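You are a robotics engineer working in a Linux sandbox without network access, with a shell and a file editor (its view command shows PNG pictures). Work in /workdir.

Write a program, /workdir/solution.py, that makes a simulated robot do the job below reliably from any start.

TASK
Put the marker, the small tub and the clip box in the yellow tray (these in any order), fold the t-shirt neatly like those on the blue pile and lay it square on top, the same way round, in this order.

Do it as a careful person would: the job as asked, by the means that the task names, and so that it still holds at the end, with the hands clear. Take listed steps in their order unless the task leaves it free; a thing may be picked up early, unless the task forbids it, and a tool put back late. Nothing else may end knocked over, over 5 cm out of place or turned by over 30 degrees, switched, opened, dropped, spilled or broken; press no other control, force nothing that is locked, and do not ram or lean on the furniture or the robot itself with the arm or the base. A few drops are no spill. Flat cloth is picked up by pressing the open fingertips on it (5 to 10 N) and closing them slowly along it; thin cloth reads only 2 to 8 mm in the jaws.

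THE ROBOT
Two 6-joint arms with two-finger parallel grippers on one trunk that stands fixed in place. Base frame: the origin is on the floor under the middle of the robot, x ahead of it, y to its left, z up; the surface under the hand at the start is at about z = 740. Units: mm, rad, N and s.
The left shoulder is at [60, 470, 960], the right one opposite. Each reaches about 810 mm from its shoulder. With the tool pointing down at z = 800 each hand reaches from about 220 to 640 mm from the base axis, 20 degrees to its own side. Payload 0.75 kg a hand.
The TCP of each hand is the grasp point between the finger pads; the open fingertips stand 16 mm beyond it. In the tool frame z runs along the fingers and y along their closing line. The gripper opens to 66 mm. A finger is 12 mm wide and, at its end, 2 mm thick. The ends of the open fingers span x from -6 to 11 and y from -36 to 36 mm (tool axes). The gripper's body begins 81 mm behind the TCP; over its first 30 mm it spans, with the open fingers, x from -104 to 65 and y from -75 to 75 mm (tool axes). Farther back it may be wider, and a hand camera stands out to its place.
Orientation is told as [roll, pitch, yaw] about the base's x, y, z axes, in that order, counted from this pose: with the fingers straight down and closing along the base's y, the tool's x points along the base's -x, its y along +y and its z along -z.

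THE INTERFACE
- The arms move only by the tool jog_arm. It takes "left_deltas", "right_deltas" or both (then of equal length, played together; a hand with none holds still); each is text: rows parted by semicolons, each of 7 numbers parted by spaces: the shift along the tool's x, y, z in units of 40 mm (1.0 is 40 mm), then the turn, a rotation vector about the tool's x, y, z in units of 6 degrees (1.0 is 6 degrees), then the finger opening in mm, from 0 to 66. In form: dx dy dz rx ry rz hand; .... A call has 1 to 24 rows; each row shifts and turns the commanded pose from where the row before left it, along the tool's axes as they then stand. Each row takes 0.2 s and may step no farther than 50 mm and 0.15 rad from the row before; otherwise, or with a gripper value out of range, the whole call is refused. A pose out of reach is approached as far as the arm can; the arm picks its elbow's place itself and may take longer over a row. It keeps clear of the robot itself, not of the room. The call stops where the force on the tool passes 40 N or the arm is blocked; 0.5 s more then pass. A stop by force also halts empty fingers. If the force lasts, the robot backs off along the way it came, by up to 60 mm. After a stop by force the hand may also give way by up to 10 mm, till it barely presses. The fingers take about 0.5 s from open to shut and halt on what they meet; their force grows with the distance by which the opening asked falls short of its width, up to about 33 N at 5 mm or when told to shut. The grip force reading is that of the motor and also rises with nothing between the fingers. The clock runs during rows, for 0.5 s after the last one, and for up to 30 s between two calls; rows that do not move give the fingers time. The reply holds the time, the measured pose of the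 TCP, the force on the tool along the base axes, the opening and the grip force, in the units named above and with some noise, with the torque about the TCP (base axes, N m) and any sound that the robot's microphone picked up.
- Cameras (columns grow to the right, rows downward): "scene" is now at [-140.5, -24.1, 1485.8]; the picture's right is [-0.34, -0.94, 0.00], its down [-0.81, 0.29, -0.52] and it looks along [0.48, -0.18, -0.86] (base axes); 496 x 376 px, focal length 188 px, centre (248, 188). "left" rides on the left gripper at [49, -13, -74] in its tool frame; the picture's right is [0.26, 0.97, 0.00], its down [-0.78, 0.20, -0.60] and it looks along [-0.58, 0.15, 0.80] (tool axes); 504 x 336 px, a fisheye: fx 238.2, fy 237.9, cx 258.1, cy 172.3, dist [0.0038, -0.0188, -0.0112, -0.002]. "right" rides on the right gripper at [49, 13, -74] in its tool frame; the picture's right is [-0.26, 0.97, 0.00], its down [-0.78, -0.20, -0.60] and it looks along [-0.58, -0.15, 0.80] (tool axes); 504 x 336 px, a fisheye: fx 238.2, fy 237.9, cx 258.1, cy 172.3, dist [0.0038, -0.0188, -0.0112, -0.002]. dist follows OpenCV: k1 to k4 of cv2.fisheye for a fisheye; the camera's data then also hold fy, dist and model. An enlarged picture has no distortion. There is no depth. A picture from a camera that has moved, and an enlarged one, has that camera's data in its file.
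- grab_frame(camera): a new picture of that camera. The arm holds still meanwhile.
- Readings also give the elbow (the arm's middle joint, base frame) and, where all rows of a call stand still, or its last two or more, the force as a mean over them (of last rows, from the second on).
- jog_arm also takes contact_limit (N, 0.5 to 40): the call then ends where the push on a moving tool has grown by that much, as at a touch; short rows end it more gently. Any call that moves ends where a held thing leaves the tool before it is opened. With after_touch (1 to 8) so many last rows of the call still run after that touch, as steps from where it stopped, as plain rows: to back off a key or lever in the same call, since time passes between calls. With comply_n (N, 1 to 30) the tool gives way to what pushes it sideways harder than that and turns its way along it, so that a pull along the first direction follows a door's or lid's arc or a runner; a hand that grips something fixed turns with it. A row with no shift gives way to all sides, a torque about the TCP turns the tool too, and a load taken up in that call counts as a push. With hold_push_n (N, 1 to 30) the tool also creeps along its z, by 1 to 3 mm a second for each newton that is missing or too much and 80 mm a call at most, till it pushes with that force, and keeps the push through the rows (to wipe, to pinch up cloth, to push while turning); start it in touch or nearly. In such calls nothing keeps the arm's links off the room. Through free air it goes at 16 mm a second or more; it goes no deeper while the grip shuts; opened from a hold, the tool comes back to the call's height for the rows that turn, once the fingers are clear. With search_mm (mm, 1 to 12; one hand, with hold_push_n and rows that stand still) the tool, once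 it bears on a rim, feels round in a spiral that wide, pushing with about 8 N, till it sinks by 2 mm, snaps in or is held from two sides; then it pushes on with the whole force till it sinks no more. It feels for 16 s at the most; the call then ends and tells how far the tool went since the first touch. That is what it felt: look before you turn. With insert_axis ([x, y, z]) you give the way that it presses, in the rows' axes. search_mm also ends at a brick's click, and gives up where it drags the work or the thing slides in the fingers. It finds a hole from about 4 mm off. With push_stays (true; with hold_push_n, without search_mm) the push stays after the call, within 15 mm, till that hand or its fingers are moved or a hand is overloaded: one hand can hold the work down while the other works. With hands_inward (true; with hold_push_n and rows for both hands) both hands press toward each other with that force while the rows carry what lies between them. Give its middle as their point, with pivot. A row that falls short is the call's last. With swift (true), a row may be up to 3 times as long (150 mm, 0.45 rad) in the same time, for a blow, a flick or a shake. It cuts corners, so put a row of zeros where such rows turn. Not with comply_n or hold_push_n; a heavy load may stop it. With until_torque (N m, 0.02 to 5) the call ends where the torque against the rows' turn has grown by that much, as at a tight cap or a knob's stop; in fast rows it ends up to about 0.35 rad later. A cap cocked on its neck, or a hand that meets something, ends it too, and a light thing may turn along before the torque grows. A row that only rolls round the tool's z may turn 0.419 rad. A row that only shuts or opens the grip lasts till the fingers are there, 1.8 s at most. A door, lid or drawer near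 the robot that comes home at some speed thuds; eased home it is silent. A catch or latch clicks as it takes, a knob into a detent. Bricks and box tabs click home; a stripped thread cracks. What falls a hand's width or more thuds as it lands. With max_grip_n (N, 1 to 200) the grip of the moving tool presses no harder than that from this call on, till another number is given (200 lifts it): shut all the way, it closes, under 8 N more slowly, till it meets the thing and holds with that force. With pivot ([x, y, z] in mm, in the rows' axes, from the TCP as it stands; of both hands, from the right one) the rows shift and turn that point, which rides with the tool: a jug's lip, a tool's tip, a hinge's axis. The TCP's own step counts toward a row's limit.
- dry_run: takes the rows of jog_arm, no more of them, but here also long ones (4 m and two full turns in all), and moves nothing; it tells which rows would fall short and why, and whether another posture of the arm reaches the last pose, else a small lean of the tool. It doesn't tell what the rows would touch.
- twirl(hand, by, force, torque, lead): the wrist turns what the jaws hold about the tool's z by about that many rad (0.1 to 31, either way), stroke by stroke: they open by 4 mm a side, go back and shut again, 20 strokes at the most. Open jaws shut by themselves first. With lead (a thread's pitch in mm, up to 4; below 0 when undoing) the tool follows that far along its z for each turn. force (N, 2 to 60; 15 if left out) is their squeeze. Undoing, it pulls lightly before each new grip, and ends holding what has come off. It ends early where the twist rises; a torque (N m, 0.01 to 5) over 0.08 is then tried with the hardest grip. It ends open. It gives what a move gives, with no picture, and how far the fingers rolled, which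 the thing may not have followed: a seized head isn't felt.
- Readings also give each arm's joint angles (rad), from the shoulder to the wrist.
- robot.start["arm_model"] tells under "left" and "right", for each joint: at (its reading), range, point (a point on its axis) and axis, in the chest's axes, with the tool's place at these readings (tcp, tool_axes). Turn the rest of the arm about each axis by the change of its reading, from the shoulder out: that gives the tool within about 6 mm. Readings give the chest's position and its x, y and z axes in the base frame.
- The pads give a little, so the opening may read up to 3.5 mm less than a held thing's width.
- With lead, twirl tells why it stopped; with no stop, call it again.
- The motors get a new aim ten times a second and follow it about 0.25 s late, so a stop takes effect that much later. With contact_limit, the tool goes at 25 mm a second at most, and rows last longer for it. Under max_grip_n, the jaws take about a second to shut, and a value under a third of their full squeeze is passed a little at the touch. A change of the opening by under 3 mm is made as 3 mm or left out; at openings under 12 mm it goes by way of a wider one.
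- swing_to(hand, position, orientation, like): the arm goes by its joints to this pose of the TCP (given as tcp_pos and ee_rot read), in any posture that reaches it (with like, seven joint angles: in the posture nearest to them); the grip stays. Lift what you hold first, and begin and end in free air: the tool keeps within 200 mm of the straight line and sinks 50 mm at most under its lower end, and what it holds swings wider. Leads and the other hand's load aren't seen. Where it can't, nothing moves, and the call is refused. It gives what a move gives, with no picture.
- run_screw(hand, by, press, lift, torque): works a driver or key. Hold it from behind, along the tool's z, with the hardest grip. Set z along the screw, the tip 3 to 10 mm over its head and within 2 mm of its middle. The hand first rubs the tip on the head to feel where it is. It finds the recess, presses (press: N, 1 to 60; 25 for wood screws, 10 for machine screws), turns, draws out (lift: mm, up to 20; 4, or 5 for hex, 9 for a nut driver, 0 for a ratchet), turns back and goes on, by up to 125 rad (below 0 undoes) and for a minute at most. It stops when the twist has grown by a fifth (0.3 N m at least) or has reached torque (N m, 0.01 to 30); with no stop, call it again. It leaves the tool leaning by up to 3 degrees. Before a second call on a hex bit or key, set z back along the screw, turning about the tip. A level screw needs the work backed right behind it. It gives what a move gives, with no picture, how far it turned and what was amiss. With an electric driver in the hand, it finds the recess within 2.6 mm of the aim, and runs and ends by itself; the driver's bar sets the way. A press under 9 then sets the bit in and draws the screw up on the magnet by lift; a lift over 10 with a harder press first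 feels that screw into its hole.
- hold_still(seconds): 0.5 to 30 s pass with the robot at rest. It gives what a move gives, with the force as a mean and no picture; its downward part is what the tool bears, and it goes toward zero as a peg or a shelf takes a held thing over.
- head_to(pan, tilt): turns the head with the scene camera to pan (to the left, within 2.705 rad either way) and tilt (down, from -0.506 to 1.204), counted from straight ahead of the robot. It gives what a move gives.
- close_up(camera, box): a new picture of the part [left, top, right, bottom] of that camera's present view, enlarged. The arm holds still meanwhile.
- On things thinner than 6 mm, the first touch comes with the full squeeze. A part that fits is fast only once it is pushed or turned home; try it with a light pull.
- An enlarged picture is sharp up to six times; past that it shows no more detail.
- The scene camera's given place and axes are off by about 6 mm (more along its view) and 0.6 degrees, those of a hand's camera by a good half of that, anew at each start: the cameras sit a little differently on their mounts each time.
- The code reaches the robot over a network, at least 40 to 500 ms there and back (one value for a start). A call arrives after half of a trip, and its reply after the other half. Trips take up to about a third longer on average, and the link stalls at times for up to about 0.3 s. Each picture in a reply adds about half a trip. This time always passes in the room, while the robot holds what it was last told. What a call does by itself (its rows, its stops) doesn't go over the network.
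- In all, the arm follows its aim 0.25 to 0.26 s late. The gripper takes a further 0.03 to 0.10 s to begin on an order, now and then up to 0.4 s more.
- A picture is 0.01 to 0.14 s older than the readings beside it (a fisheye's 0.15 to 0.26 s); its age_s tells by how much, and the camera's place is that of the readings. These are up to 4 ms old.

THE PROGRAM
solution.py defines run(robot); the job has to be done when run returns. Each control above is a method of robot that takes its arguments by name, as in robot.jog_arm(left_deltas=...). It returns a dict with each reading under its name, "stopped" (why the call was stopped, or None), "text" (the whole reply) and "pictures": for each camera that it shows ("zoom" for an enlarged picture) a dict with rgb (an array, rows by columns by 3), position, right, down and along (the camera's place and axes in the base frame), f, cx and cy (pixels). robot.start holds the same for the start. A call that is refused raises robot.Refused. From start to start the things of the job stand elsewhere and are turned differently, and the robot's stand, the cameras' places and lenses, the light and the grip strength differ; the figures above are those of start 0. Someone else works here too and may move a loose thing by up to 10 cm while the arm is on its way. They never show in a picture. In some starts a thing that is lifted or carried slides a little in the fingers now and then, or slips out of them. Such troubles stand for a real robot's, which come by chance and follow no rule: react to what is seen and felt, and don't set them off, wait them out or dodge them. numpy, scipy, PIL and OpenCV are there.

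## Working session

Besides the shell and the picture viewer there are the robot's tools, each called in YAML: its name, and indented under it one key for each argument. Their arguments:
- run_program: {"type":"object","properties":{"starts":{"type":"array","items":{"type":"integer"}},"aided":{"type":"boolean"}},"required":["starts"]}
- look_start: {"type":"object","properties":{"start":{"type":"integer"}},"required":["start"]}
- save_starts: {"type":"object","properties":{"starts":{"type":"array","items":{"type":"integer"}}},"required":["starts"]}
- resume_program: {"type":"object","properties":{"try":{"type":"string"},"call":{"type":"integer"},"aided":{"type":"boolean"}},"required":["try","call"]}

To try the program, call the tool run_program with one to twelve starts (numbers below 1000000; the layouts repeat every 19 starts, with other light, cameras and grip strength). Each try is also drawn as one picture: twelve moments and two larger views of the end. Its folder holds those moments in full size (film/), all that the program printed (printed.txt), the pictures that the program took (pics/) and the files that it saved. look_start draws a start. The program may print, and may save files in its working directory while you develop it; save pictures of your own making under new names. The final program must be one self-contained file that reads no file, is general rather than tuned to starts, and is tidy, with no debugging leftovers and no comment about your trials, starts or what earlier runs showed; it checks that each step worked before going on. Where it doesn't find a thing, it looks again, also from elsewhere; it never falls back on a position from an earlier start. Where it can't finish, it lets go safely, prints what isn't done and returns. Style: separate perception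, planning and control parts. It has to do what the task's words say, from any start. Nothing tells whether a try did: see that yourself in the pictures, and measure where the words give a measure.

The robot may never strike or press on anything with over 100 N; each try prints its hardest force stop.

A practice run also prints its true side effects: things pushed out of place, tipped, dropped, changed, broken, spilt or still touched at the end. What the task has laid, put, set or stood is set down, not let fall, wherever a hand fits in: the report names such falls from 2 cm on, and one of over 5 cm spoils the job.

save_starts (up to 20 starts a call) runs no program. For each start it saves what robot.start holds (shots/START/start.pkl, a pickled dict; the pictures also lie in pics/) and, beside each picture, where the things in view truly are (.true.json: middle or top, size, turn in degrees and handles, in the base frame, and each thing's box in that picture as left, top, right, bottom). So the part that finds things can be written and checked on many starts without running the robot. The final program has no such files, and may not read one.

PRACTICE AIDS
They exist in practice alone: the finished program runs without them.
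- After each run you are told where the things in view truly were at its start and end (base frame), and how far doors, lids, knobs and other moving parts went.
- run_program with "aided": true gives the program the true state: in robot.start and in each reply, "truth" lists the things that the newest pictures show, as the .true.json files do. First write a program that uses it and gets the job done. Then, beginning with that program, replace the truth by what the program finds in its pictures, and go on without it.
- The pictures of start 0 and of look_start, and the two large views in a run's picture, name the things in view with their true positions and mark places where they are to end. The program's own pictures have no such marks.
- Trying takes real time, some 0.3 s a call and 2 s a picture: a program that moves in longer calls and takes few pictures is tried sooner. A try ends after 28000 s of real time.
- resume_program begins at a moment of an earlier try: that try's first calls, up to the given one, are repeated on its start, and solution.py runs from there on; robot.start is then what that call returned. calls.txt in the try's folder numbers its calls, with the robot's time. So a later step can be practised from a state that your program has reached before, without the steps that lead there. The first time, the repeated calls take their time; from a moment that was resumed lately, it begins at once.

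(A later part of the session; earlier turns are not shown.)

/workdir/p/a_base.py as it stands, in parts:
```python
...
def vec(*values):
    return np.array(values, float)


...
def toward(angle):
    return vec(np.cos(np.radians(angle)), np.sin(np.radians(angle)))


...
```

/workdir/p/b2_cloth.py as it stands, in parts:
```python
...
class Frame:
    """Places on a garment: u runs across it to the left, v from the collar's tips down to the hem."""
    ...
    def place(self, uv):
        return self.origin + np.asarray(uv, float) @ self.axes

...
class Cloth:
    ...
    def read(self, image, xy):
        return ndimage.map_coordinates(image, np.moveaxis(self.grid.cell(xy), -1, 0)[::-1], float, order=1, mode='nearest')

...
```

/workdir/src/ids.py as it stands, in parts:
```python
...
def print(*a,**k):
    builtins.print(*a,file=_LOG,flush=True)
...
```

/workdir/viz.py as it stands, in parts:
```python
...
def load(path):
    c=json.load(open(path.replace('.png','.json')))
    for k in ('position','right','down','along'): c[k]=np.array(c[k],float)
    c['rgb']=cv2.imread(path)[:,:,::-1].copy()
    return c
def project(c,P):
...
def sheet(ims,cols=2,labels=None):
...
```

View /workdir/tmp/a.png

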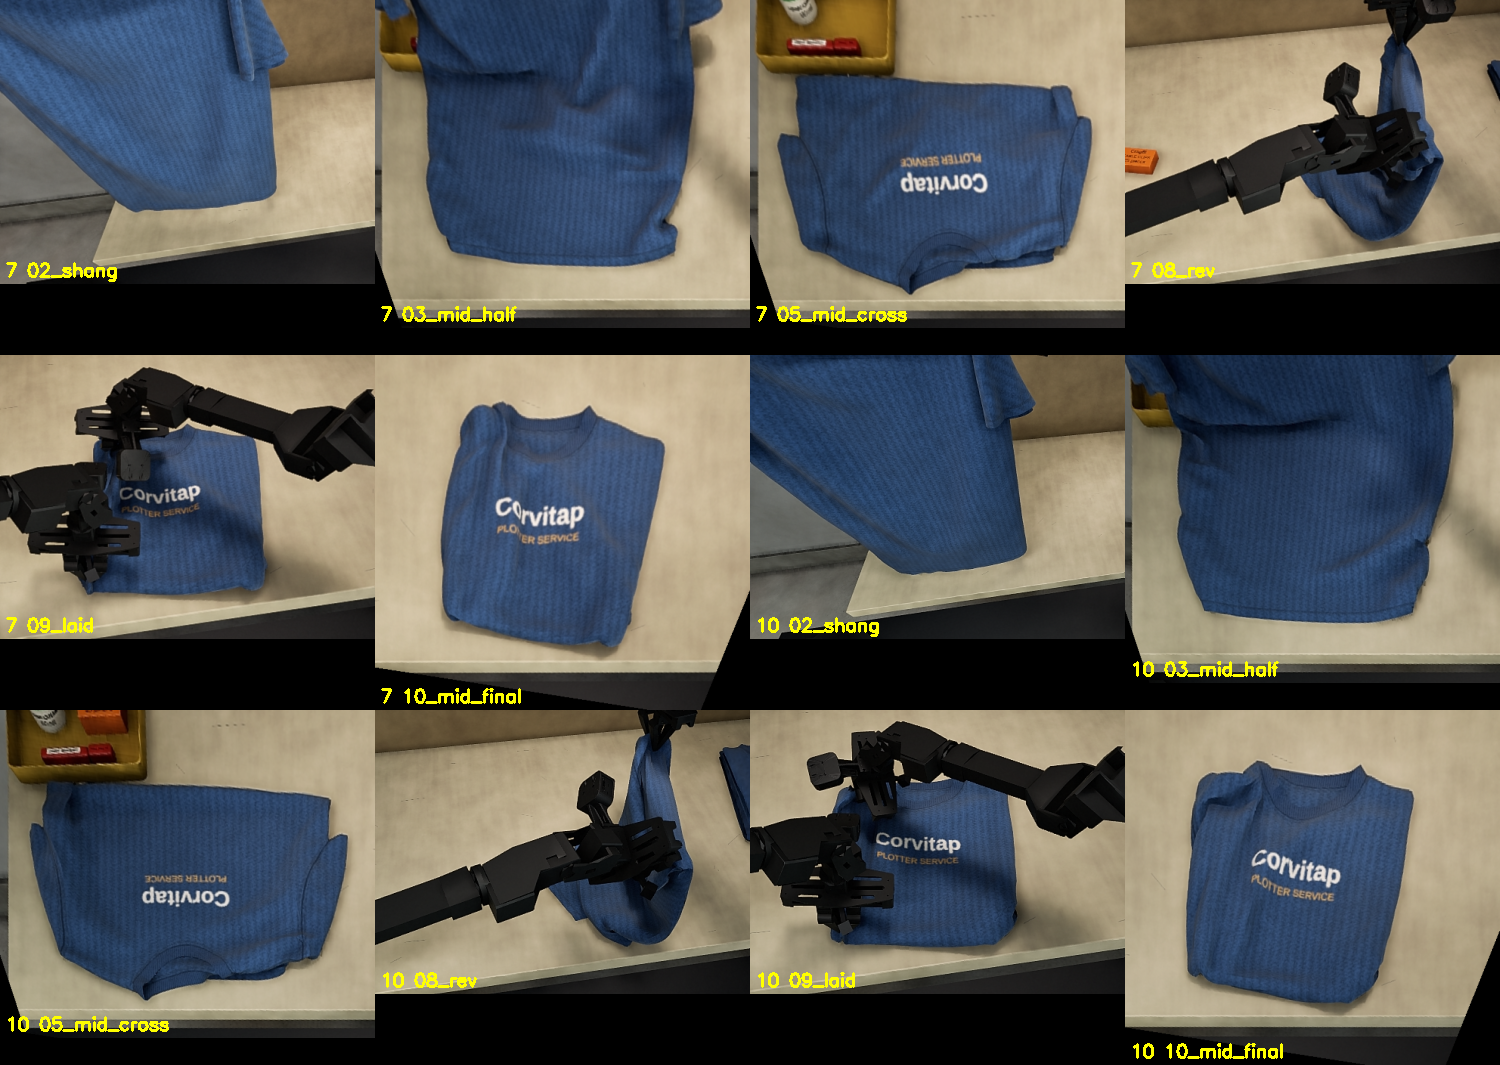

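```bash
cd /workdir && cat > pz.py <<'E'
import sys,glob,pickle,cv2,re,numpy as np
from viz import sheet
# pz.py RUN pat cols [starts] : raw zoom pictures from pkl
ds=sorted(glob.glob(f'runs/{sys.argv[1]}*'),key=lambda d:int(re.findall(r'start(\d+)',d)[0])); cols=int(sys.argv[3]); ims=[];lab=[]
if len(sys.argv)>4: ds=[d for d in ds if re.findall(r'start(\d+)',d)[0] in sys.argv[4].split(',')]
for d in ds:
    for f in sorted(f for p in sys.argv[2].split(',') for f in glob.glob(f'{d}/m??_*{p}*.pkl')):
        im=pickle.load(open(f,'rb'))['cam']['rgb'][:,:,::-1]; s=1500/cols/im.shape[1]
        ims.append(cv2.resize(im,None,fx=s,fy=s,interpolation=cv2.INTER_CUBIC)); lab.append(re.findall(r'start(\d+)',d)[0]+' '+f.split('/')[-1][1:-4])
cv2.imwrite('tmp/a.png',sheet(ims,cols,lab))
E
python3 pz.py 01[78] zoom_final 2; python3 ms.py 01[78] 07_hang,mid_final 2 tmp/b.png; sed 's/insert_axis[^}]*//' runs/017_start10/log.txt | grep  "^  #" | cut -c1-200
```

```text
  #1 t=162.1 r=275 n=1 {'swift': True} L[333. 483. 974.] e[-7.  3. -6.] a[-0.  1.  0.] F[ 1. -0. -3.] w40.0 R[ 335. -481.  978.] e[-5. -1. -2.] a[ 0.  1. -0.] F[ 1.  0. -3.] w39.6 
  #8 t=170.1 r=283 n=7 {'swift': True} L[643. 221. 867.] e[ 1. -1. -3.] a[ 0.  1. -0.] F[-7.  3. -0.] w55.9 R[269. 132. 869.] e[-3. -5. -1.] a[-1.  1. -0.] F[ -2. -10.  -1.] w55.9 
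  #9 t=171.6 r=284 n=3 {} L[639. 223. 766.] e[-3.  2. -2.] a[ 0.  1. -0.] F[-5.  3.  2.] w55.9 R[268. 132. 770.] e[-3. -4.  2.] a[-1.  0.  0.] F[0. 2. 2.] w55.9 
  #10 t=172.7 r=285 n=1 {} L[642. 222. 765.] e[-0.  1. -3.] a[ 0.  0. -0.] F[ 3. -1.  0.] w55.9 R[271. 136. 764.] e[-1. -1. -4.] a[-1.  0. -0.] F[ -3. -10.   1.] w55.9 
  #11 t=173.8 r=287 n=1 {} L[641. 222. 763.] e[-1.  1. -5.] a[0. 0. 0.] F[-3.  1.  1.] w55.9 R[272. 133. 755.] e[  0.  -3. -13.] a[-1.  0.  0.] F[ 1.  8. -1.] w55.9 
  #12 t=175.1 r=292 n=2 {} L[643. 221. 749.] e[ 1. -0.  7.] a[-0. -0.  0.] F[ 2. -0.  1.] w55.9 R[274. 138. 749.] e[2. 1. 7.] a[ 0. -0.  0.] F[ -3. -10.   6.] w55.9 
  #13 t=176.6 r=303 n=3 {'hold_push_n': 10, '} L[645. 220. 744.] e[ 3. -1.  2.] a[-1. -1.  0.] F[ 2. -1.  8.] w55.9 R[275. 142. 749.] e[4. 5. 7.] a[ 1. -1.  0.] F[-2. -4.  9.] w55.9 
  #14 t=182.7 r=366 n=2 {'hold_push_n': 10, '} L[645. 216. 744.] e[-0. -4.  0.] a[-1. -1.  0.] F[-7.  2. 12.] w3.0 R[281. 144. 749.] e[5. 2. 0.] a[ 1. -1.  0.] F[-0. -3. 12.] w3.3 
  #15 t=184.5 r=381 n=4 {} L[635. 222. 762.] e[-10.   6. -36.] a[1. 2. 0.] F[ 4. -3. -3.] w3.0 R[277. 132. 771.] e[ -4. -11. -33.] a[-2.  0. -0.] F[ 4. 10. -2.] w3.3 
  #18 t=192.4 r=429 n=24 {} L[ 296.  420. 1437.] e[  6.  -2. -10.] a[-0.  0.  0.] F[ 0. -2.  6.] w3.0 R[ 293.   51. 1440.] e[ 3.  3. -7.] a[-0.  0. -0.] F[-1. -3. -4.] w3.3 
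  #19 t=193.9 r=436 n=3 {} L[ 296.  420. 1437.] e[  6.  -2. -10.] a[-0.  0.  0.] F[ 1. -2.  6.] w3.0 R[ 293.   52. 1442.] e[ 3.  4. -5.] a[-0. -0. -0.] F[-1. -4. -4.] w3.3 
  #21 t=199.5 r=463 n=19 {} L[ 640.  429. 1016.] e[-7. -3. -4.] a[-1.  0.  0.] F[-6.  0. -2.] w3.0 R[ 645.   59. 1018.] e[-2.  1. -2.] a[ 0.  1. -0.] F[-0.  0.  2.] w3.3 
  #23 t=204.7 r=496 n=18 {} L[336. 432. 752.] e[-6. -0. -0.] a[-0. -1.  1.] F[-4. -0.  2.] w2.6 R[336.  55. 751.] e[-6. -3. -1.] a[ 0. -0.  0.] F[-3. -4.  3.] w3.0 
  #24 t=206.1 r=505 n=2 {} L[336. 432. 751.] e[-6. -0. -1.] a[-0. -1.  1.] F[-3.  0.  2.] w24.8 R[338.  55. 751.] e[-4. -3. -1.] a[ 0. -0.  0.] F[-4. -7.  6.] w25.2 
  #25 t=208.0 r=515 n=5 {} L[346. 427. 901.] e[  0.   0. -11.] a[-0.  0.  1.] F[ 4. -1. -1.] w24.8 R[311.  52. 879.] e[ -1.  -6. -25.] a[-2.  0. -0.] F[-0. -0. -3.] w25.2 
  #26 t=210.0 r=516 n=5 {'swift': True} L[338. 480. 976.] e[-2. -0. -4.] a[-1. -1.  1.] F[-4.  1. -2.] w24.8 R[ 336. -473.  972.] e[-4.  7. -8.] a[1. 1. 1.] F[ 1. -2. -3.] w25.2 
  #28 t=213.2 r=520 n=8 {'swift': True} R[332.  96. 865.] e[ 4. -9. -5.] a[-0. -0.  0.] F[-4. -6. -1.] w62.2 L[589. 104. 870.] e[-3. -1. -0.] a[-0. -0.  1.] F[-7.  8. -1.] w61.8 
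  #29 t=214.7 r=521 n=3 {} R[330.  99. 769.] e[ 2. -6.  1.] a[ 0. -0. -0.] F[1. 3. 2.] w62.2 L[589. 103. 770.] e[-3. -2.  2.] a[-0. -0.  0.] F[ 1. -1.  1.] w61.8 
  #30 t=215.8 r=525 n=1 {} R[328. 105. 764.] e[-0. -0. -4.] a[ 0. -0.  0.] F[ -4. -10.   1.] w62.2 L[591. 107. 764.] e[-1.  2. -4.] a[ 0.  0. -0.] F[-6.  5.  1.] w61.8 
  #31 t=216.9 r=527 n=1 {} R[328. 105. 764.] e[-0. -0. -4.] a[-0.  0. -0.] F[ 2.  3. -1.] w62.2 L[593. 105. 766.] e[ 1.  0. -2.] a[ 0. -0. -0.] F[-7.  6.  1.] w61.8 
  #32 t=218.3 r=531 n=2 {} R[327. 106. 748.] e[-1.  1.  6.] a[ 0. -0. -0.] F[-5. -8.  4.] w61.8 L[593. 105. 747.] e[ 1. -0.  5.] a[-0. -0.  0.] F[ 2. -0.  2.] w61.8 
  #33 t=219.8 r=540 n=3 {'hold_push_n': 10, '} R[329. 109. 748.] e[1. 4. 6.] a[ 1. -0. -0.] F[-3. -6.  8.] w61.8 L[595. 104. 745.] e[ 3. -1.  3.] a[-0. -1. -0.] F[-5.  2.  9.] w61.8 
  #34 t=225.8 r=598 n=2 {'hold_push_n': 10, '} R[334. 112. 747.] e[ 5.  3. -0.] a[ 1. -1. -1.] F[ 1. -1. 12.] w5.2 L[598. 104. 744.] e[ 3.  0. -0.] a[-1. -2. -0.] F[ 3. -4. 12.] w6.3 
  #35 t=227.5 r=618 n=4 {} R[328. 100. 767.] e[ -6. -12. -35.] a[-2.  1. -0.] F[ 8. 10. -2.] w5.2 L[588. 111. 767.] e[-10.   7. -33.] a[1. 2. 0.] F[ 8. -7. -3.] w5.9 
  #38 t=235.1 r=677 n=22 {} L[ 415.  157. 1283.] e[ 11.  -7. -17.] a[ 1.  1. -0.] F[ 5. -6.  7.] w5.9 R[ 502.  -74. 1281.] e[  7.  10. -19.] a[-1.  2. -0.] F[5. 7. 6.] w4.4 
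  #39 t=238.1 r=698 n=9 {} L[ 324.   -3. 1305.] e[ 8.  0. -5.] a[ 1. -1.  1.] F[-0.  6. -8.] w5.9 R[ 572.  -43. 1309.] e[-4.  6. -1.] a[1. 1. 0.] F[-5. -1. -1.] w4.4 
  #40 t=239.6 r=706 n=3 {} L[ 324.   -3. 1306.] e[ 8. -0. -4.] a[ 1. -1.  1.] F[ 1.  3. -3.] w5.9 R[ 573.  -43. 1309.] e[-3.  6. -1.] a[1. 1. 0.] F[-4. -1. -1.] w4.4 
  #42 t=244.0 r=743 n=14 {} L[ 274. -269.  994.] e[ 6.  5. -8.] a[ 1. -1.  1.] F[0. 8. 0.] w5.9 R[ 529. -318.  985.] e[  1.   2. -17.] a[-0.  3.  0.] F[7. 3. 2.] w4.1 
  #44 t=248.6 r=783 n=16 {} L[320.  26. 754.] e[-1.  1. -8.] a[ 0. -1.  0.] F[ 4. -6.  5.] w5.2 R[575. -22. 759.] e[-6. -0. -3.] a[-0.  1. -0.] F[-6. -4.  3.] w4.1 
  #46 t=250.7 r=800 n=2 {} L[319.  29. 751.] e[ -2.   5. -11.] a[ 1. -0.  0.] F[ 2. -3.  0.] w45.1 R[578. -20. 760.] e[-3.  1. -2.] a[ 0.  0. -0.] F[-7. -6.  2.] w45.1 
  #47 t=252.1 r=810 n=3 {'swift': True} L[319.  29. 862.] e[ -2.   5. -30.] a[2. 1. 0.] F[-0. -0. -3.] w45.1 R[565. -33. 862.] e[ -2.   0. -30.] a[-1.  2. -0.] F[ 7.  7. -0.] w45.1 
  #48 t=254.4 r=813 n=6 {'swift': True} L[343. 474. 968.] e[  3.  -6. -12.] a[-1.  1.  0.] F[ 1.  1. -3.] w45.1 R[ 341. -483.  974.] e[ 1. -3. -6.] a[1. 1. 0.] F[ 5. -1. -1.] w45.1 
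```

View /workdir/tmp/a.png

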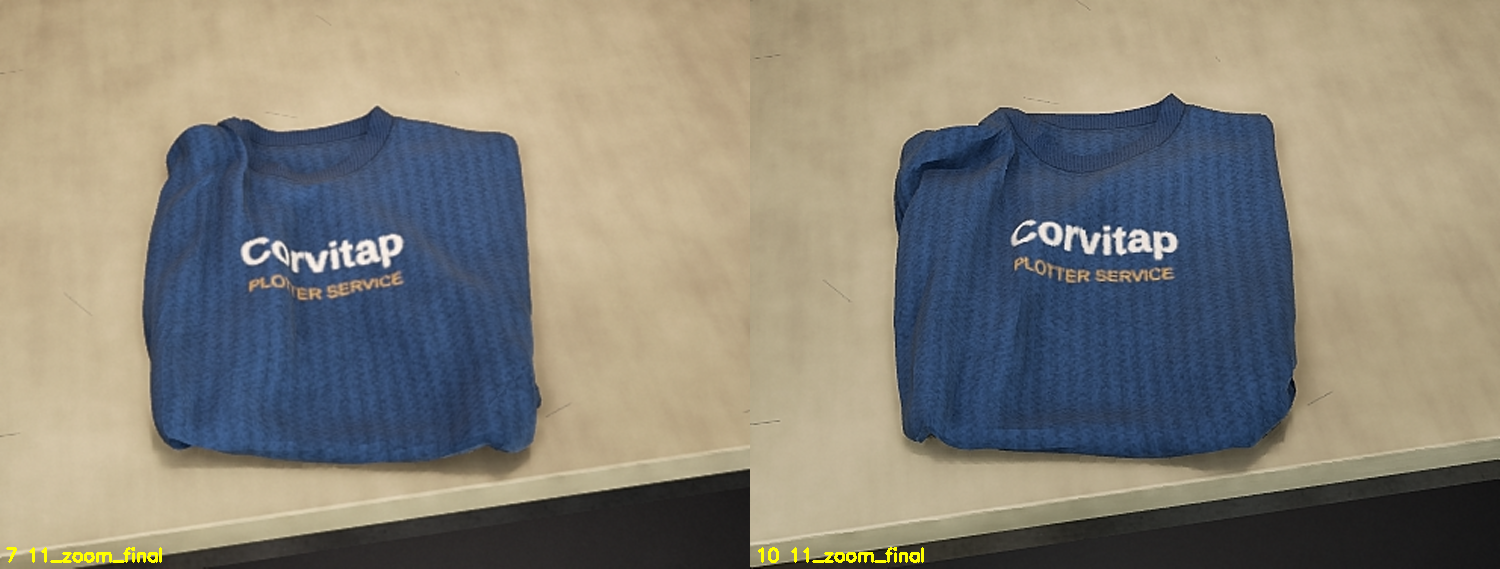

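```bash
cd /workdir && python3 - <<'E'
import pickle,glob,json
for f in glob.glob('runs/01[78]*/m*zoom_final.pkl')+glob.glob('runs/017*/m*zoom_cross.pkl')+['runs/014_start0/m12_zoom_pile.pkl']:
    d=pickle.load(open(f,'rb')); print(f)
    for t in d['truth']:
        if 'shirt' in t['name']: print('  ',t)
E
cat > meas.py <<'E'
import sys,glob,pickle,cv2,re,numpy as np
from viz import sheet
g={}
for f in 'a_base b_see b2_cloth'.split(): exec(open(f'p/{f}.py').read(),g)
globals().update(g)
def cam(f):
    d=pickle.load(open(f,'rb')); c=object.__new__(Camera); c.__dict__.update(d['cam']); return c,d['truth']
def framed(c,fr,z,U=(230,-230),V=(-70,440),s=1.):
    uv=np.stack(np.meshgrid(np.arange(U[0],U[1],-s),np.arange(V[0],V[1],s)),-1)
    xy=fr.place(uv); px=c.project(np.dstack([xy,np.full(xy.shape[:2],z)])).astype(np.float32)-.5
    return cv2.remap(c.rgb,px,None,cv2.INTER_CUBIC)[:,:,::-1].copy()
def box(im,U=(230,-230),V=(-70,440),s=1.):
    o=im.copy()
    for d,col in ((0,(0,255,0)),(25,(0,0,255)),(-25,(0,0,255))):
        cv2.rectangle(o,(int((U[0]-143-d)/s),int((-d-V[0])/s)),(int((U[0]+143+d)/s),int((372+d-V[0])/s)),col,1)
    return cv2.addWeighted(o,.6,im,.4,0)
E
python3 - <<'E'
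import os; os.chdir('/workdir')
exec(open('meas.py').read())
ims=[]
for f in sorted(glob.glob('runs/01[78]*/m*zoom_final.pkl')):
    c,t=cam(f); ims.append(box(framed(c,Frame(vec(430,-140)+toward(-10)*196,-10),755)))
c,t=cam('runs/014_start0/m12_zoom_pile.pkl'); P=sorted([x for x in t if x['name'].startswith('folded')],key=lambda x:-x['centre'][2])[0]
a=P['yaw']+90; ims.append(box(framed(c,Frame(vec(*P['centre'][:2])+toward(a)*186,a),770)))
cv2.imwrite('tmp/a.png',sheet(ims,3))
E
```

```text
runs/018_start7/m11_zoom_final.pkl
   {'name': 'work t-shirt', 'centre': [440.0, -117.0, 753.0], 'corners': [[270.0, -227.0, 756.0], [576.0, -287.0, 747.0], [613.0, -11.0, 752.0], [310.0, 34.0, 769.0]], 'top_z': 787.0, 'own_corners': [[611.0, -58.0, 741.0], [554.0, -171.0, 741.0], [518.0, -129.0, 745.0], [476.0, -145.0, 747.0]], 'lies_open': 0.29, 'neck': [618.0, -105.0, 742.0]}
   {'name': 'folded blue t-shirt', 'centre': [534.0, -762.0, 769.0], 'size': [286.0, 372.0, 20.0], 'yaw': -97.0, 'tilt': 0, 'foot_top_z': [760.0, 779.0]}
   {'name': 'folded blue t-shirt', 'centre': [550.0, -763.0, 749.0], 'size': [286.0, 372.0, 20.0], 'yaw': -100.0, 'tilt': 0, 'foot_top_z': [736.0, 762.0]}
runs/017_start10/m11_zoom_final.pkl
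   {'name': 'work t-shirt', 'centre': [437.0, -111.0, 752.0], 'corners': [[279.0, -224.0, 775.0], [580.0, -288.0, 754.0], [601.0, 17.0, 742.0], [308.0, 43.0, 760.0]], 'top_z': 790.0, 'own_corners': [[603.0, -9.0, 745.0], [544.0, -168.0, 742.0], [491.0, -99.0, 741.0], [521.0, -97.0, 747.0]], 'lies_open': 0.3, 'neck': [617.0, -135.0, 742.0]}
   {'name': 'folded blue t-shirt', 'centre': [612.0, -734.0, 769.0], 'size': [286.0, 372.0, 20.0], 'yaw': -100.0, 'tilt': 0, 'foot_top_z': [760.0, 779.0]}
   {'name': 'folded blue t-shirt', 'centre': [628.0, -732.0, 749.0], 'size': [286.0, 372.0, 20.0], 'yaw': -103.0, 'tilt': 0, 'foot_top_z': [736.0, 762.0]}
runs/017_start10/m06_zoom_cross.pkl
   {'name': 'work t-shirt', 'centre': [462.0, 243.0, 750.0], 'corners': [[331.0, 444.0, 754.0], [339.0, 16.0, 750.0], [601.0, -4.0, 749.0], [622.0, 464.0, 758.0]], 'top_z': 782.0, 'own_corners': [[362.0, 91.0, 741.0], [378.0, 396.0, 742.0], [472.0, 467.0, 745.0], [444.0, 34.0, 741.0]], 'lies_open': 0.45, 'neck': [291.0, 236.0, 744.0]}
   {'name': 'folded blue t-shirt', 'centre': [612.0, -734.0, 769.0], 'size': [286.0, 372.0, 20.0], 'yaw': -100.0, 'tilt': 0, 'foot_top_z': [760.0, 779.0]}
   {'name': 'folded blue t-shirt', 'centre': [628.0, -732.0, 749.0], 'size': [286.0, 372.0, 20.0], 'yaw': -103.0, 'tilt': 0, 'foot_top_z': [736.0, 762.0]}
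runs/014_start0/m12_zoom_pile.pkl
   {'name': 'work t-shirt', 'centre': [289.0, 203.0, 645.0], 'corners': [[198.0, 107.0, 343.0], [483.0, 67.0, 749.0], [473.0, 342.0, 760.0], [213.0, 355.0, 323.0]], 'top_z': 772.0, 'own_corners': [[243.0, 353.0, 319.0], [248.0, 146.0, 338.0], [348.0, 161.0, 742.0], [270.0, 308.0, 741.0]], 'lies_open': 0.23, 'neck': [488.0, 206.0, 742.0]}Traceback (most recent call last):
  File "<stdin>", line 6, in <module>
IndexError: list index out of range
```

View /workdir/tmp/a.png

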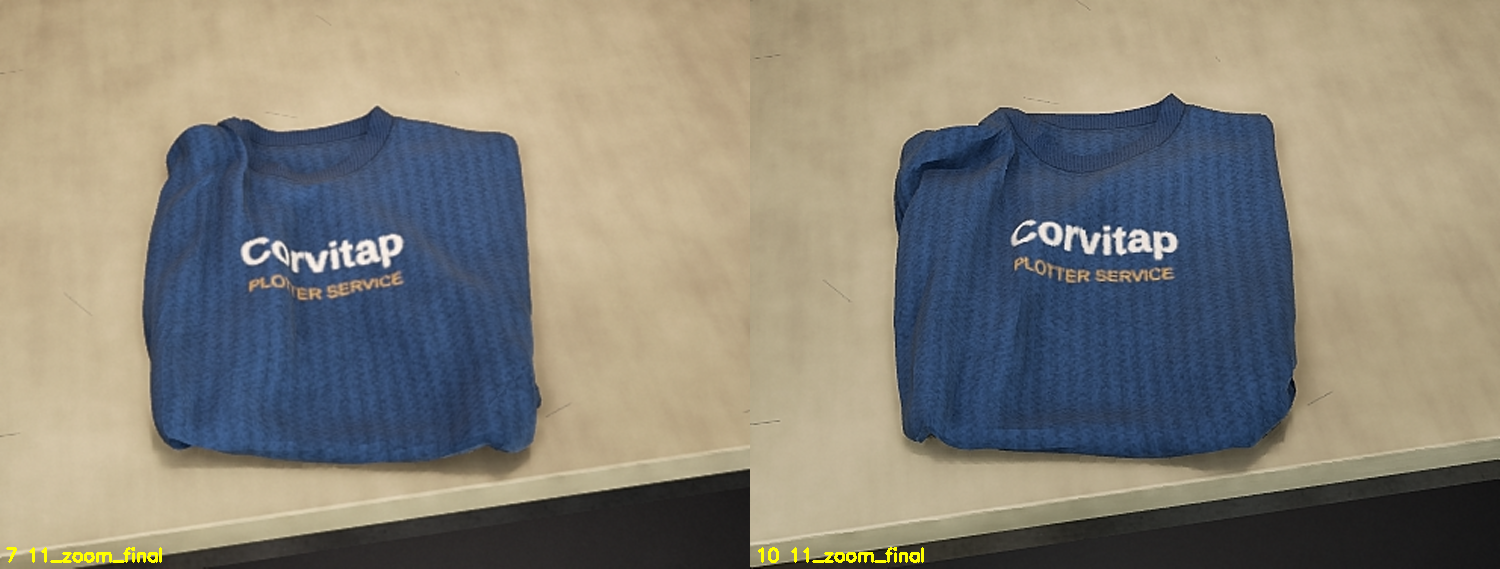

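```bash
cd /workdir && python3 - <<'E'
exec(open('meas.py').read())
ims=[]
for f in sorted(glob.glob('runs/01[78]*/m*zoom_final.pkl')):
    c,t=cam(f); ims.append(box(framed(c,Frame(vec(430,-140)+toward(-10)*206,-10),755)))
for f in sorted(glob.glob('runs/014_start[0-9]/m*_zoom_pile.pkl')):
    c,t=cam(f); P=sorted([x for x in t if x['name'].startswith('folded')],key=lambda x:-x['centre'][2])
    if P and P[0]['centre'][1]>-200:
        P=P[0]; a=P['yaw']+90; ims.append(box(framed(c,Frame(vec(*P['centre'][:2])+toward(a)*186,a),770))); print(f,P)
cv2.imwrite('tmp/a.png',sheet(ims[:6],3))
E
```

```text
(no output)
```

View /workdir/tmp/a.png

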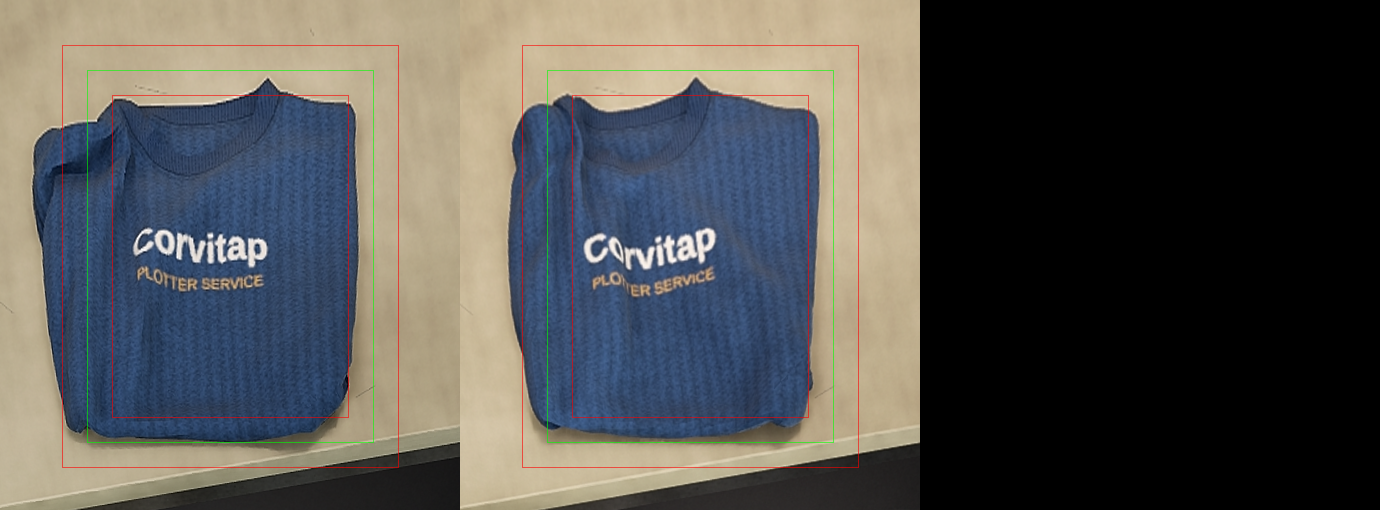

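```bash
cd /workdir; ls; ls p; wc -l p/*; cat mk.sh; cat p/a_base.py p/b_see.py
```

```text
big.py
cal0.py
cal1.py
cal2.py
cal3.py
cal4.py
cal5.py
cal6.py
fake.py
meas.py
mk.sh
mkres.py
mock.py
ms.py
multi.py
p
pics
pics.py
pz.py
runs
sag.py
shots
solution.py
src
start0
tcl.py
tmp
viz.py
a_base.py
b2_cloth.py
b_see.py
c2_shirt.py
c_plan.py
d_ctl.py
x1.py
x2.py
x3.py
x4.py
x5.py
x_dbg.py
x_lib.py
x_res.py
  104 p/a_base.py
   81 p/b2_cloth.py
  196 p/b_see.py
    9 p/c2_shirt.py
   38 p/c_plan.py
  216 p/d_ctl.py
   17 p/x1.py
   43 p/x2.py
   91 p/x3.py
   70 p/x4.py
   22 p/x5.py
   74 p/x_dbg.py
   61 p/x_lib.py
    1 p/x_res.py
 1023 total
#!/bin/bash
cd /workdir/p; cat "$@" > ../solution.py; python3 -c "import ast;ast.parse(open('../solution.py').read())"
"""Puts three small things in a tray, folds a t-shirt and lays it on the pile.

Units are mm and degrees, in the base frame.  A hand's place is that of its fingertips.
"""
import cv2
import numpy as np
from scipy import ndimage
from scipy.optimize import least_squares
from scipy.spatial.transform import Rotation

LEFT, RIGHT = HANDS = ('left', 'right')
SIDE = {LEFT: 1, RIGHT: -1}
TABLE = 740.0
TABLE_FRONT = 240.0

UPPER_ARM, FOREARM, WRIST_TO_TCP, TCP_TO_TIP = 305.9, 300.0, 200.0, 16.0
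UPPER_ARM_BEND = 0.1974
SHOULDER = {hand: np.array([60.0, 470.0 * SIDE[hand], 960.0]) for hand in HANDS}
TOOL_DOWN = np.diag([-1.0, 1.0, -1.0])
OPEN = 66.0


class Failure(Exception):
    """A step did not work and cannot be put right."""


# ---------------------------------------------------------------- geometry

def vec(*values):
    return np.array(values, float)


def at(xy, height=0.0):
    """The point that lies height above the table at xy."""
    return vec(xy[0], xy[1], TABLE + height)


def norm(v):
    return np.linalg.norm(v, axis=-1)


def unit(v):
    return v / (norm(v) + 1e-9)


def limited(v, most):
    return v * min(1.0, most / (norm(v) + 1e-9))


def heading(v):
    return np.degrees(np.arctan2(v[1], v[0]))


def toward(angle):
    return vec(np.cos(np.radians(angle)), np.sin(np.radians(angle)))


def wrap(angle, period=360.0):
    return (angle + period / 2) % period - period / 2


def spin(rotvec):
    """The matrix of a rotation vector given in degrees."""
    return Rotation.from_rotvec(np.radians(rotvec)).as_matrix()


def spin_of(matrix):
    return np.degrees(Rotation.from_matrix(matrix).as_rotvec())


def azimuth(hand, point):
    return heading(np.asarray(point)[:2] - SHOULDER[hand][:2])


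def arm_angles(hand, wrist):
    """Distance of the wrist from the shoulder, the shoulder's angle and the forearm's direction."""
    offset = wrist - SHOULDER[hand]
    radius, distance = norm(offset[..., :2]), norm(offset)
    span = np.clip(distance, 20.0, UPPER_ARM + FOREARM - 0.1)
    slope = np.arctan2(radius, offset[..., 2])
    at_shoulder = np.arccos((UPPER_ARM ** 2 + span ** 2 - FOREARM ** 2) / (2 * UPPER_ARM * span))
    at_wrist = np.arccos((FOREARM ** 2 + span ** 2 - UPPER_ARM ** 2) / (2 * FOREARM * span))
    level = np.sin(slope + at_wrist) / np.maximum(radius, 1.0)
    forearm = np.stack([offset[..., 0] * level, offset[..., 1] * level, np.cos(slope + at_wrist)], -1)
    return distance, slope - at_shoulder - UPPER_ARM_BEND, forearm


def joint_axes(hand, tcp, axes):
    """Direction and a point of each of the six joint axes, from the shoulder out."""
    wrist = tcp - WRIST_TO_TCP * axes[:, 2]
    forearm = arm_angles(hand, wrist)[2]
    across = vec(*toward(azimuth(hand, wrist) + 90), 0)
    return [(vec(0, 0, 1), SHOULDER[hand]), (across, SHOULDER[hand]), (across, wrist - FOREARM * forearm),
            (forearm, wrist), (unit(np.cross(forearm, axes[:, 2])), wrist), (axes[:, 2], wrist)]


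def arm_error(joints, error):
    """The motion (matrix, shift) from the read to the true tool, for six joint offsets and a shift."""
    matrix, shift = np.eye(3), error[6:9].copy()
    for turn, (_, point) in zip(spin([axis * offset for (axis, _), offset in zip(joints, error)]), joints):
        shift += matrix @ (point - turn @ point)
        matrix = matrix @ turn
    return matrix, shift


# ---------------------------------------------------------------- perception: cameras

class Camera:
    """A picture with the place and lens of the camera that took it."""

    def __init__(self, picture):
        self.rgb = np.ascontiguousarray(picture['rgb'])
        self.position = np.array(picture['position'], float)
        self.axes = np.array([picture[key] for key in ('right', 'down', 'along')], float).T
        self.focal = vec(picture['f'], picture.get('fy', picture['f']))
        self.centre = vec(picture['cx'], picture['cy'])
        self.fisheye = picture['dist'] if picture.get('model') == 'fisheye' else None

    def placed(self, position, axes):
        other = object.__new__(Camera)
        other.__dict__.update(self.__dict__, position=position, axes=axes)
        return other

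    def remounted(self, error):
        """The camera turned and shifted along its own axes."""
        return self.placed(self.position + self.axes @ error[3:6], self.axes @ spin(error[:3]))

    def carried(self, matrix, shift):
        return self.placed(matrix @ self.position + shift, matrix @ self.axes)

    def local(self, points):
        return (points - self.position) @ self.axes

    def project(self, points):
        local = self.local(points)
        flat, depth = local[..., :2], local[..., 2]
        if self.fisheye is None:
            scale, seen = 1 / np.maximum(depth, 1.0), depth > 1
        else:
            radius = norm(flat) + 1e-9
            angle = np.arctan2(radius, depth)
            scale, seen = angle * np.polyval([*self.fisheye[::-1], 1], angle ** 2) / radius, angle < 1.0
        return np.where(seen[..., None], self.centre + self.focal * flat * scale[..., None], -99.0)

    def hit(self, rays, z=TABLE):
        """Where rays, given in the camera's axes, meet the level z."""
        rays = rays @ self.axes.T
        return (self.position + rays * ((z - self.position[2]) / rays[..., 2:]))[..., :2]


class Map:
    """A grid over a part of the table, for views from above: rows run along -x, columns along -y."""

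    def __init__(self, x_range, y_range, step):
        self.corner, self.step = vec(x_range[1], y_range[1]), step
        self.xy = np.stack(np.meshgrid(np.arange(x_range[1], x_range[0], -step),
                                       np.arange(y_range[1], y_range[0], -step), indexing='ij'), -1)

    def sample(self, camera, image, z=TABLE):
        """The image laid onto the level z, and where it covers the grid."""
        pixel = camera.project(np.dstack([self.xy, np.full(self.xy.shape[:2], z)])).astype(np.float32) - 0.5
        covered = np.all((pixel > 1) & (pixel < vec(*image.shape[1::-1]) - 2), -1)
        return cv2.remap(image, pixel, None, cv2.INTER_LINEAR), covered

    def view(self, cameras, z=TABLE):
        out = np.zeros(self.xy.shape[:2] + (3,), np.uint8)
        for camera in cameras:
            image, covered = self.sample(camera, camera.rgb, z)
            out[covered] = image[covered]
        return out

    def place(self, cells):
        """xy of cells given as OpenCV points (column, row)."""
        return self.corner - self.step * np.asarray(cells, float)[..., ::-1]

    def cell(self, xy):
        return ((self.corner - np.asarray(xy)[..., :2]) / self.step)[..., ::-1]


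def channels(rgb):
    return np.moveaxis(rgb.astype(np.float32), -1, 0)


def is_table(rgb):
    r, g, b = channels(cv2.GaussianBlur(rgb, (0, 0), 1))
    return (g > 70) & (b < 1.02 * g) & (b > 0.5 * g) & (r < 1.3 * g) & (r > 0.75 * g)


def is_blue(rgb):
    r, g, b = channels(rgb)
    return ((b - r) > 0.2 * (b + r + 20)) & (b > 1.08 * g)


def blobs(mask, least=1):
    """The connected parts of a mask that have at least so many cells, the largest first."""
    _, labels, stats, _ = cv2.connectedComponentsWithStats(mask.astype(np.uint8))
    areas = stats[1:, cv2.CC_STAT_AREA]
    return [labels == k + 1 for k in np.argsort(-areas) if areas[k] >= least]


def outline(grid, blob):
    contours = cv2.findContours(blob.astype(np.uint8), cv2.RETR_EXTERNAL, cv2.CHAIN_APPROX_NONE)[0]
    return grid.place(max(contours, key=len)[:, 0])


# ---------------------------------------------------------------- perception: calibration

class Calibration:
    """Finds the offsets of the joints and the camera mounts from the grain of the table top,
    which the hands' cameras and the scene camera see alike."""

    PATCH = 22
    SCENE_SPREAD = [0.4] * 3 + [4.5] * 3
    ARM_SPREAD = [1, 1, 1, 3, 3, 3] + [10, 10, 3] + [0.25] * 3 + [2.5] * 3

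    def __init__(self):
        self.scene = np.zeros(6)
        self.arm = {hand: np.zeros(9) for hand in HANDS}
        self.mount = {hand: np.zeros(6) for hand in HANDS}
        self.grid = Map((TABLE_FRONT + 10, 900), (-985, 510), 1.5)

    def tool_error(self, hand, tcp, axes):
        return arm_error(joint_axes(hand, tcp, axes), self.arm[hand])

    def grain(self, camera):
        brightness = np.log(camera.rgb[..., :2].mean(-1, dtype=np.float32) + 10)
        bare = cv2.erode(is_table(camera.rgb).astype(np.float32), np.ones((7, 7)))
        both, covered = self.grid.sample(camera, np.dstack([brightness, bare]))
        weight = (covered & (both[..., 1] > 0.9)).astype(np.float32)
        if camera.fisheye is not None:
            weight *= norm(self.grid.xy - camera.position[:2]) < 2 * (camera.position[2] - TABLE)
        fine, coarse = (cv2.GaussianBlur(both[..., 0] * weight, (0, 0), sigma)
                        / (cv2.GaussianBlur(weight, (0, 0), sigma) + 1e-4) for sigma in (1.3, 6))
        return np.clip(fine - coarse, -0.03, 0.03) * weight, weight

    def match(self, camera, reference, search):
        """Rays of the camera to patches of the table, and the patches' places in the reference."""
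        grain, weight = self.grain(camera)
        half, margin = self.PATCH, self.PATCH + search
        usable = cv2.blur(weight * reference[1], (2 * half, 2 * half)) > 0.8
        rays, places = [], []
        for row in range(margin, grain.shape[0] - margin, half):
            for col in range(margin, grain.shape[1] - margin, half):
                if not usable[row, col]:
                    continue
                score = cv2.matchTemplate(reference[0][row - margin:row + margin, col - margin:col + margin],
                                          grain[row - half:row + half, col - half:col + half], cv2.TM_CCOEFF_NORMED)
                _, best, _, (u, v) = cv2.minMaxLoc(score)
                if best > 0.35 and 0 < u < 2 * search and 0 < v < 2 * search:
                    fine = [(a - c) / (2 * (a - 2 * b + c) - 1e-9) for a, b, c in (score[v, u - 1:u + 2], score[v - 1:v + 2, u])]
                    rays.append(camera.local(at(self.grid.xy[row, col])))
                    places.append(self.grid.place(vec(col + u, row + v) - search + fine))
        return np.array(rays), np.array(places)

    def register(self, camera, reference):
        """Matches from coarse to fine; None if too few patches agree."""
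        error = np.zeros(6)
        for search, tolerances in ((30, (10, 3, 1.5)), (8, (1.5,)), (4, (1.5,))):
            rays, places = self.match(camera.remounted(error), reference, search)
            if len(rays) < 10:
                return None
            for tolerance in tolerances:
                error = least_squares(lambda e: np.r_[(camera.remounted(e).hit(rays) - places).ravel(), e[:3] / 5, e[3:] / 15],
                                      error, loss='cauchy', f_scale=tolerance).x
        agree = norm(camera.remounted(error).hit(rays) - places) < 2.5
        return (rays[agree], places[agree]) if agree.sum() >= max(20, 0.7 * len(agree)) else None

    def solve(self, scene_views, shots):
        """shots: (hand, read TCP, read tool axes, camera).  Tells whether there was enough to go by."""
        reference = np.zeros((2,) + self.grid.xy.shape[:2], np.float32)
        for view in scene_views:
            seen = np.array(self.grain(view))
            reference = np.where(seen[1] > 0, seen, reference)
        scene, pairs = scene_views[0], []
        for hand, tcp, axes, camera in shots:
            found = self.register(camera, reference)
            if found:
                scene_rays = scene.local(np.c_[found[1], np.full(len(found[1]), TABLE)])
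                pairs.append((hand, joint_axes(hand, tcp, axes), camera, found[0], scene_rays))
        if any(sum(pair[0] == hand for pair in pairs) < 3 for hand in HANDS):
            return False
        spread = vec(*self.SCENE_SPREAD, *self.ARM_SPREAD, *self.ARM_SPREAD)
        usual = {hand: vec(450, 300 * SIDE[hand], 800) for hand in HANDS}

        def misfit(values):
            self.scene = values[:6]
            self.arm = {LEFT: values[6:15], RIGHT: values[21:30]}
            self.mount = {LEFT: values[15:21], RIGHT: values[30:36]}
            true_scene, out = scene.remounted(self.scene), [values / spread]
            for hand, joints, camera, rays, scene_rays in pairs:
                true = camera.remounted(self.mount[hand]).carried(*arm_error(joints, self.arm[hand]))
                out.append((true.hit(rays) - true_scene.hit(scene_rays)).ravel() / 2.5)
            for hand, tcp in usual.items():
                matrix, shift = self.tool_error(hand, tcp, TOOL_DOWN)
                out.append((matrix @ tcp + shift - tcp) * vec(0.3, 0.3, 1.5))
            return np.concatenate(out)

        misfit(least_squares(misfit, np.zeros(len(spread)), loss='soft_l1', x_scale=spread, ftol=1e-4).x)
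        return True
```

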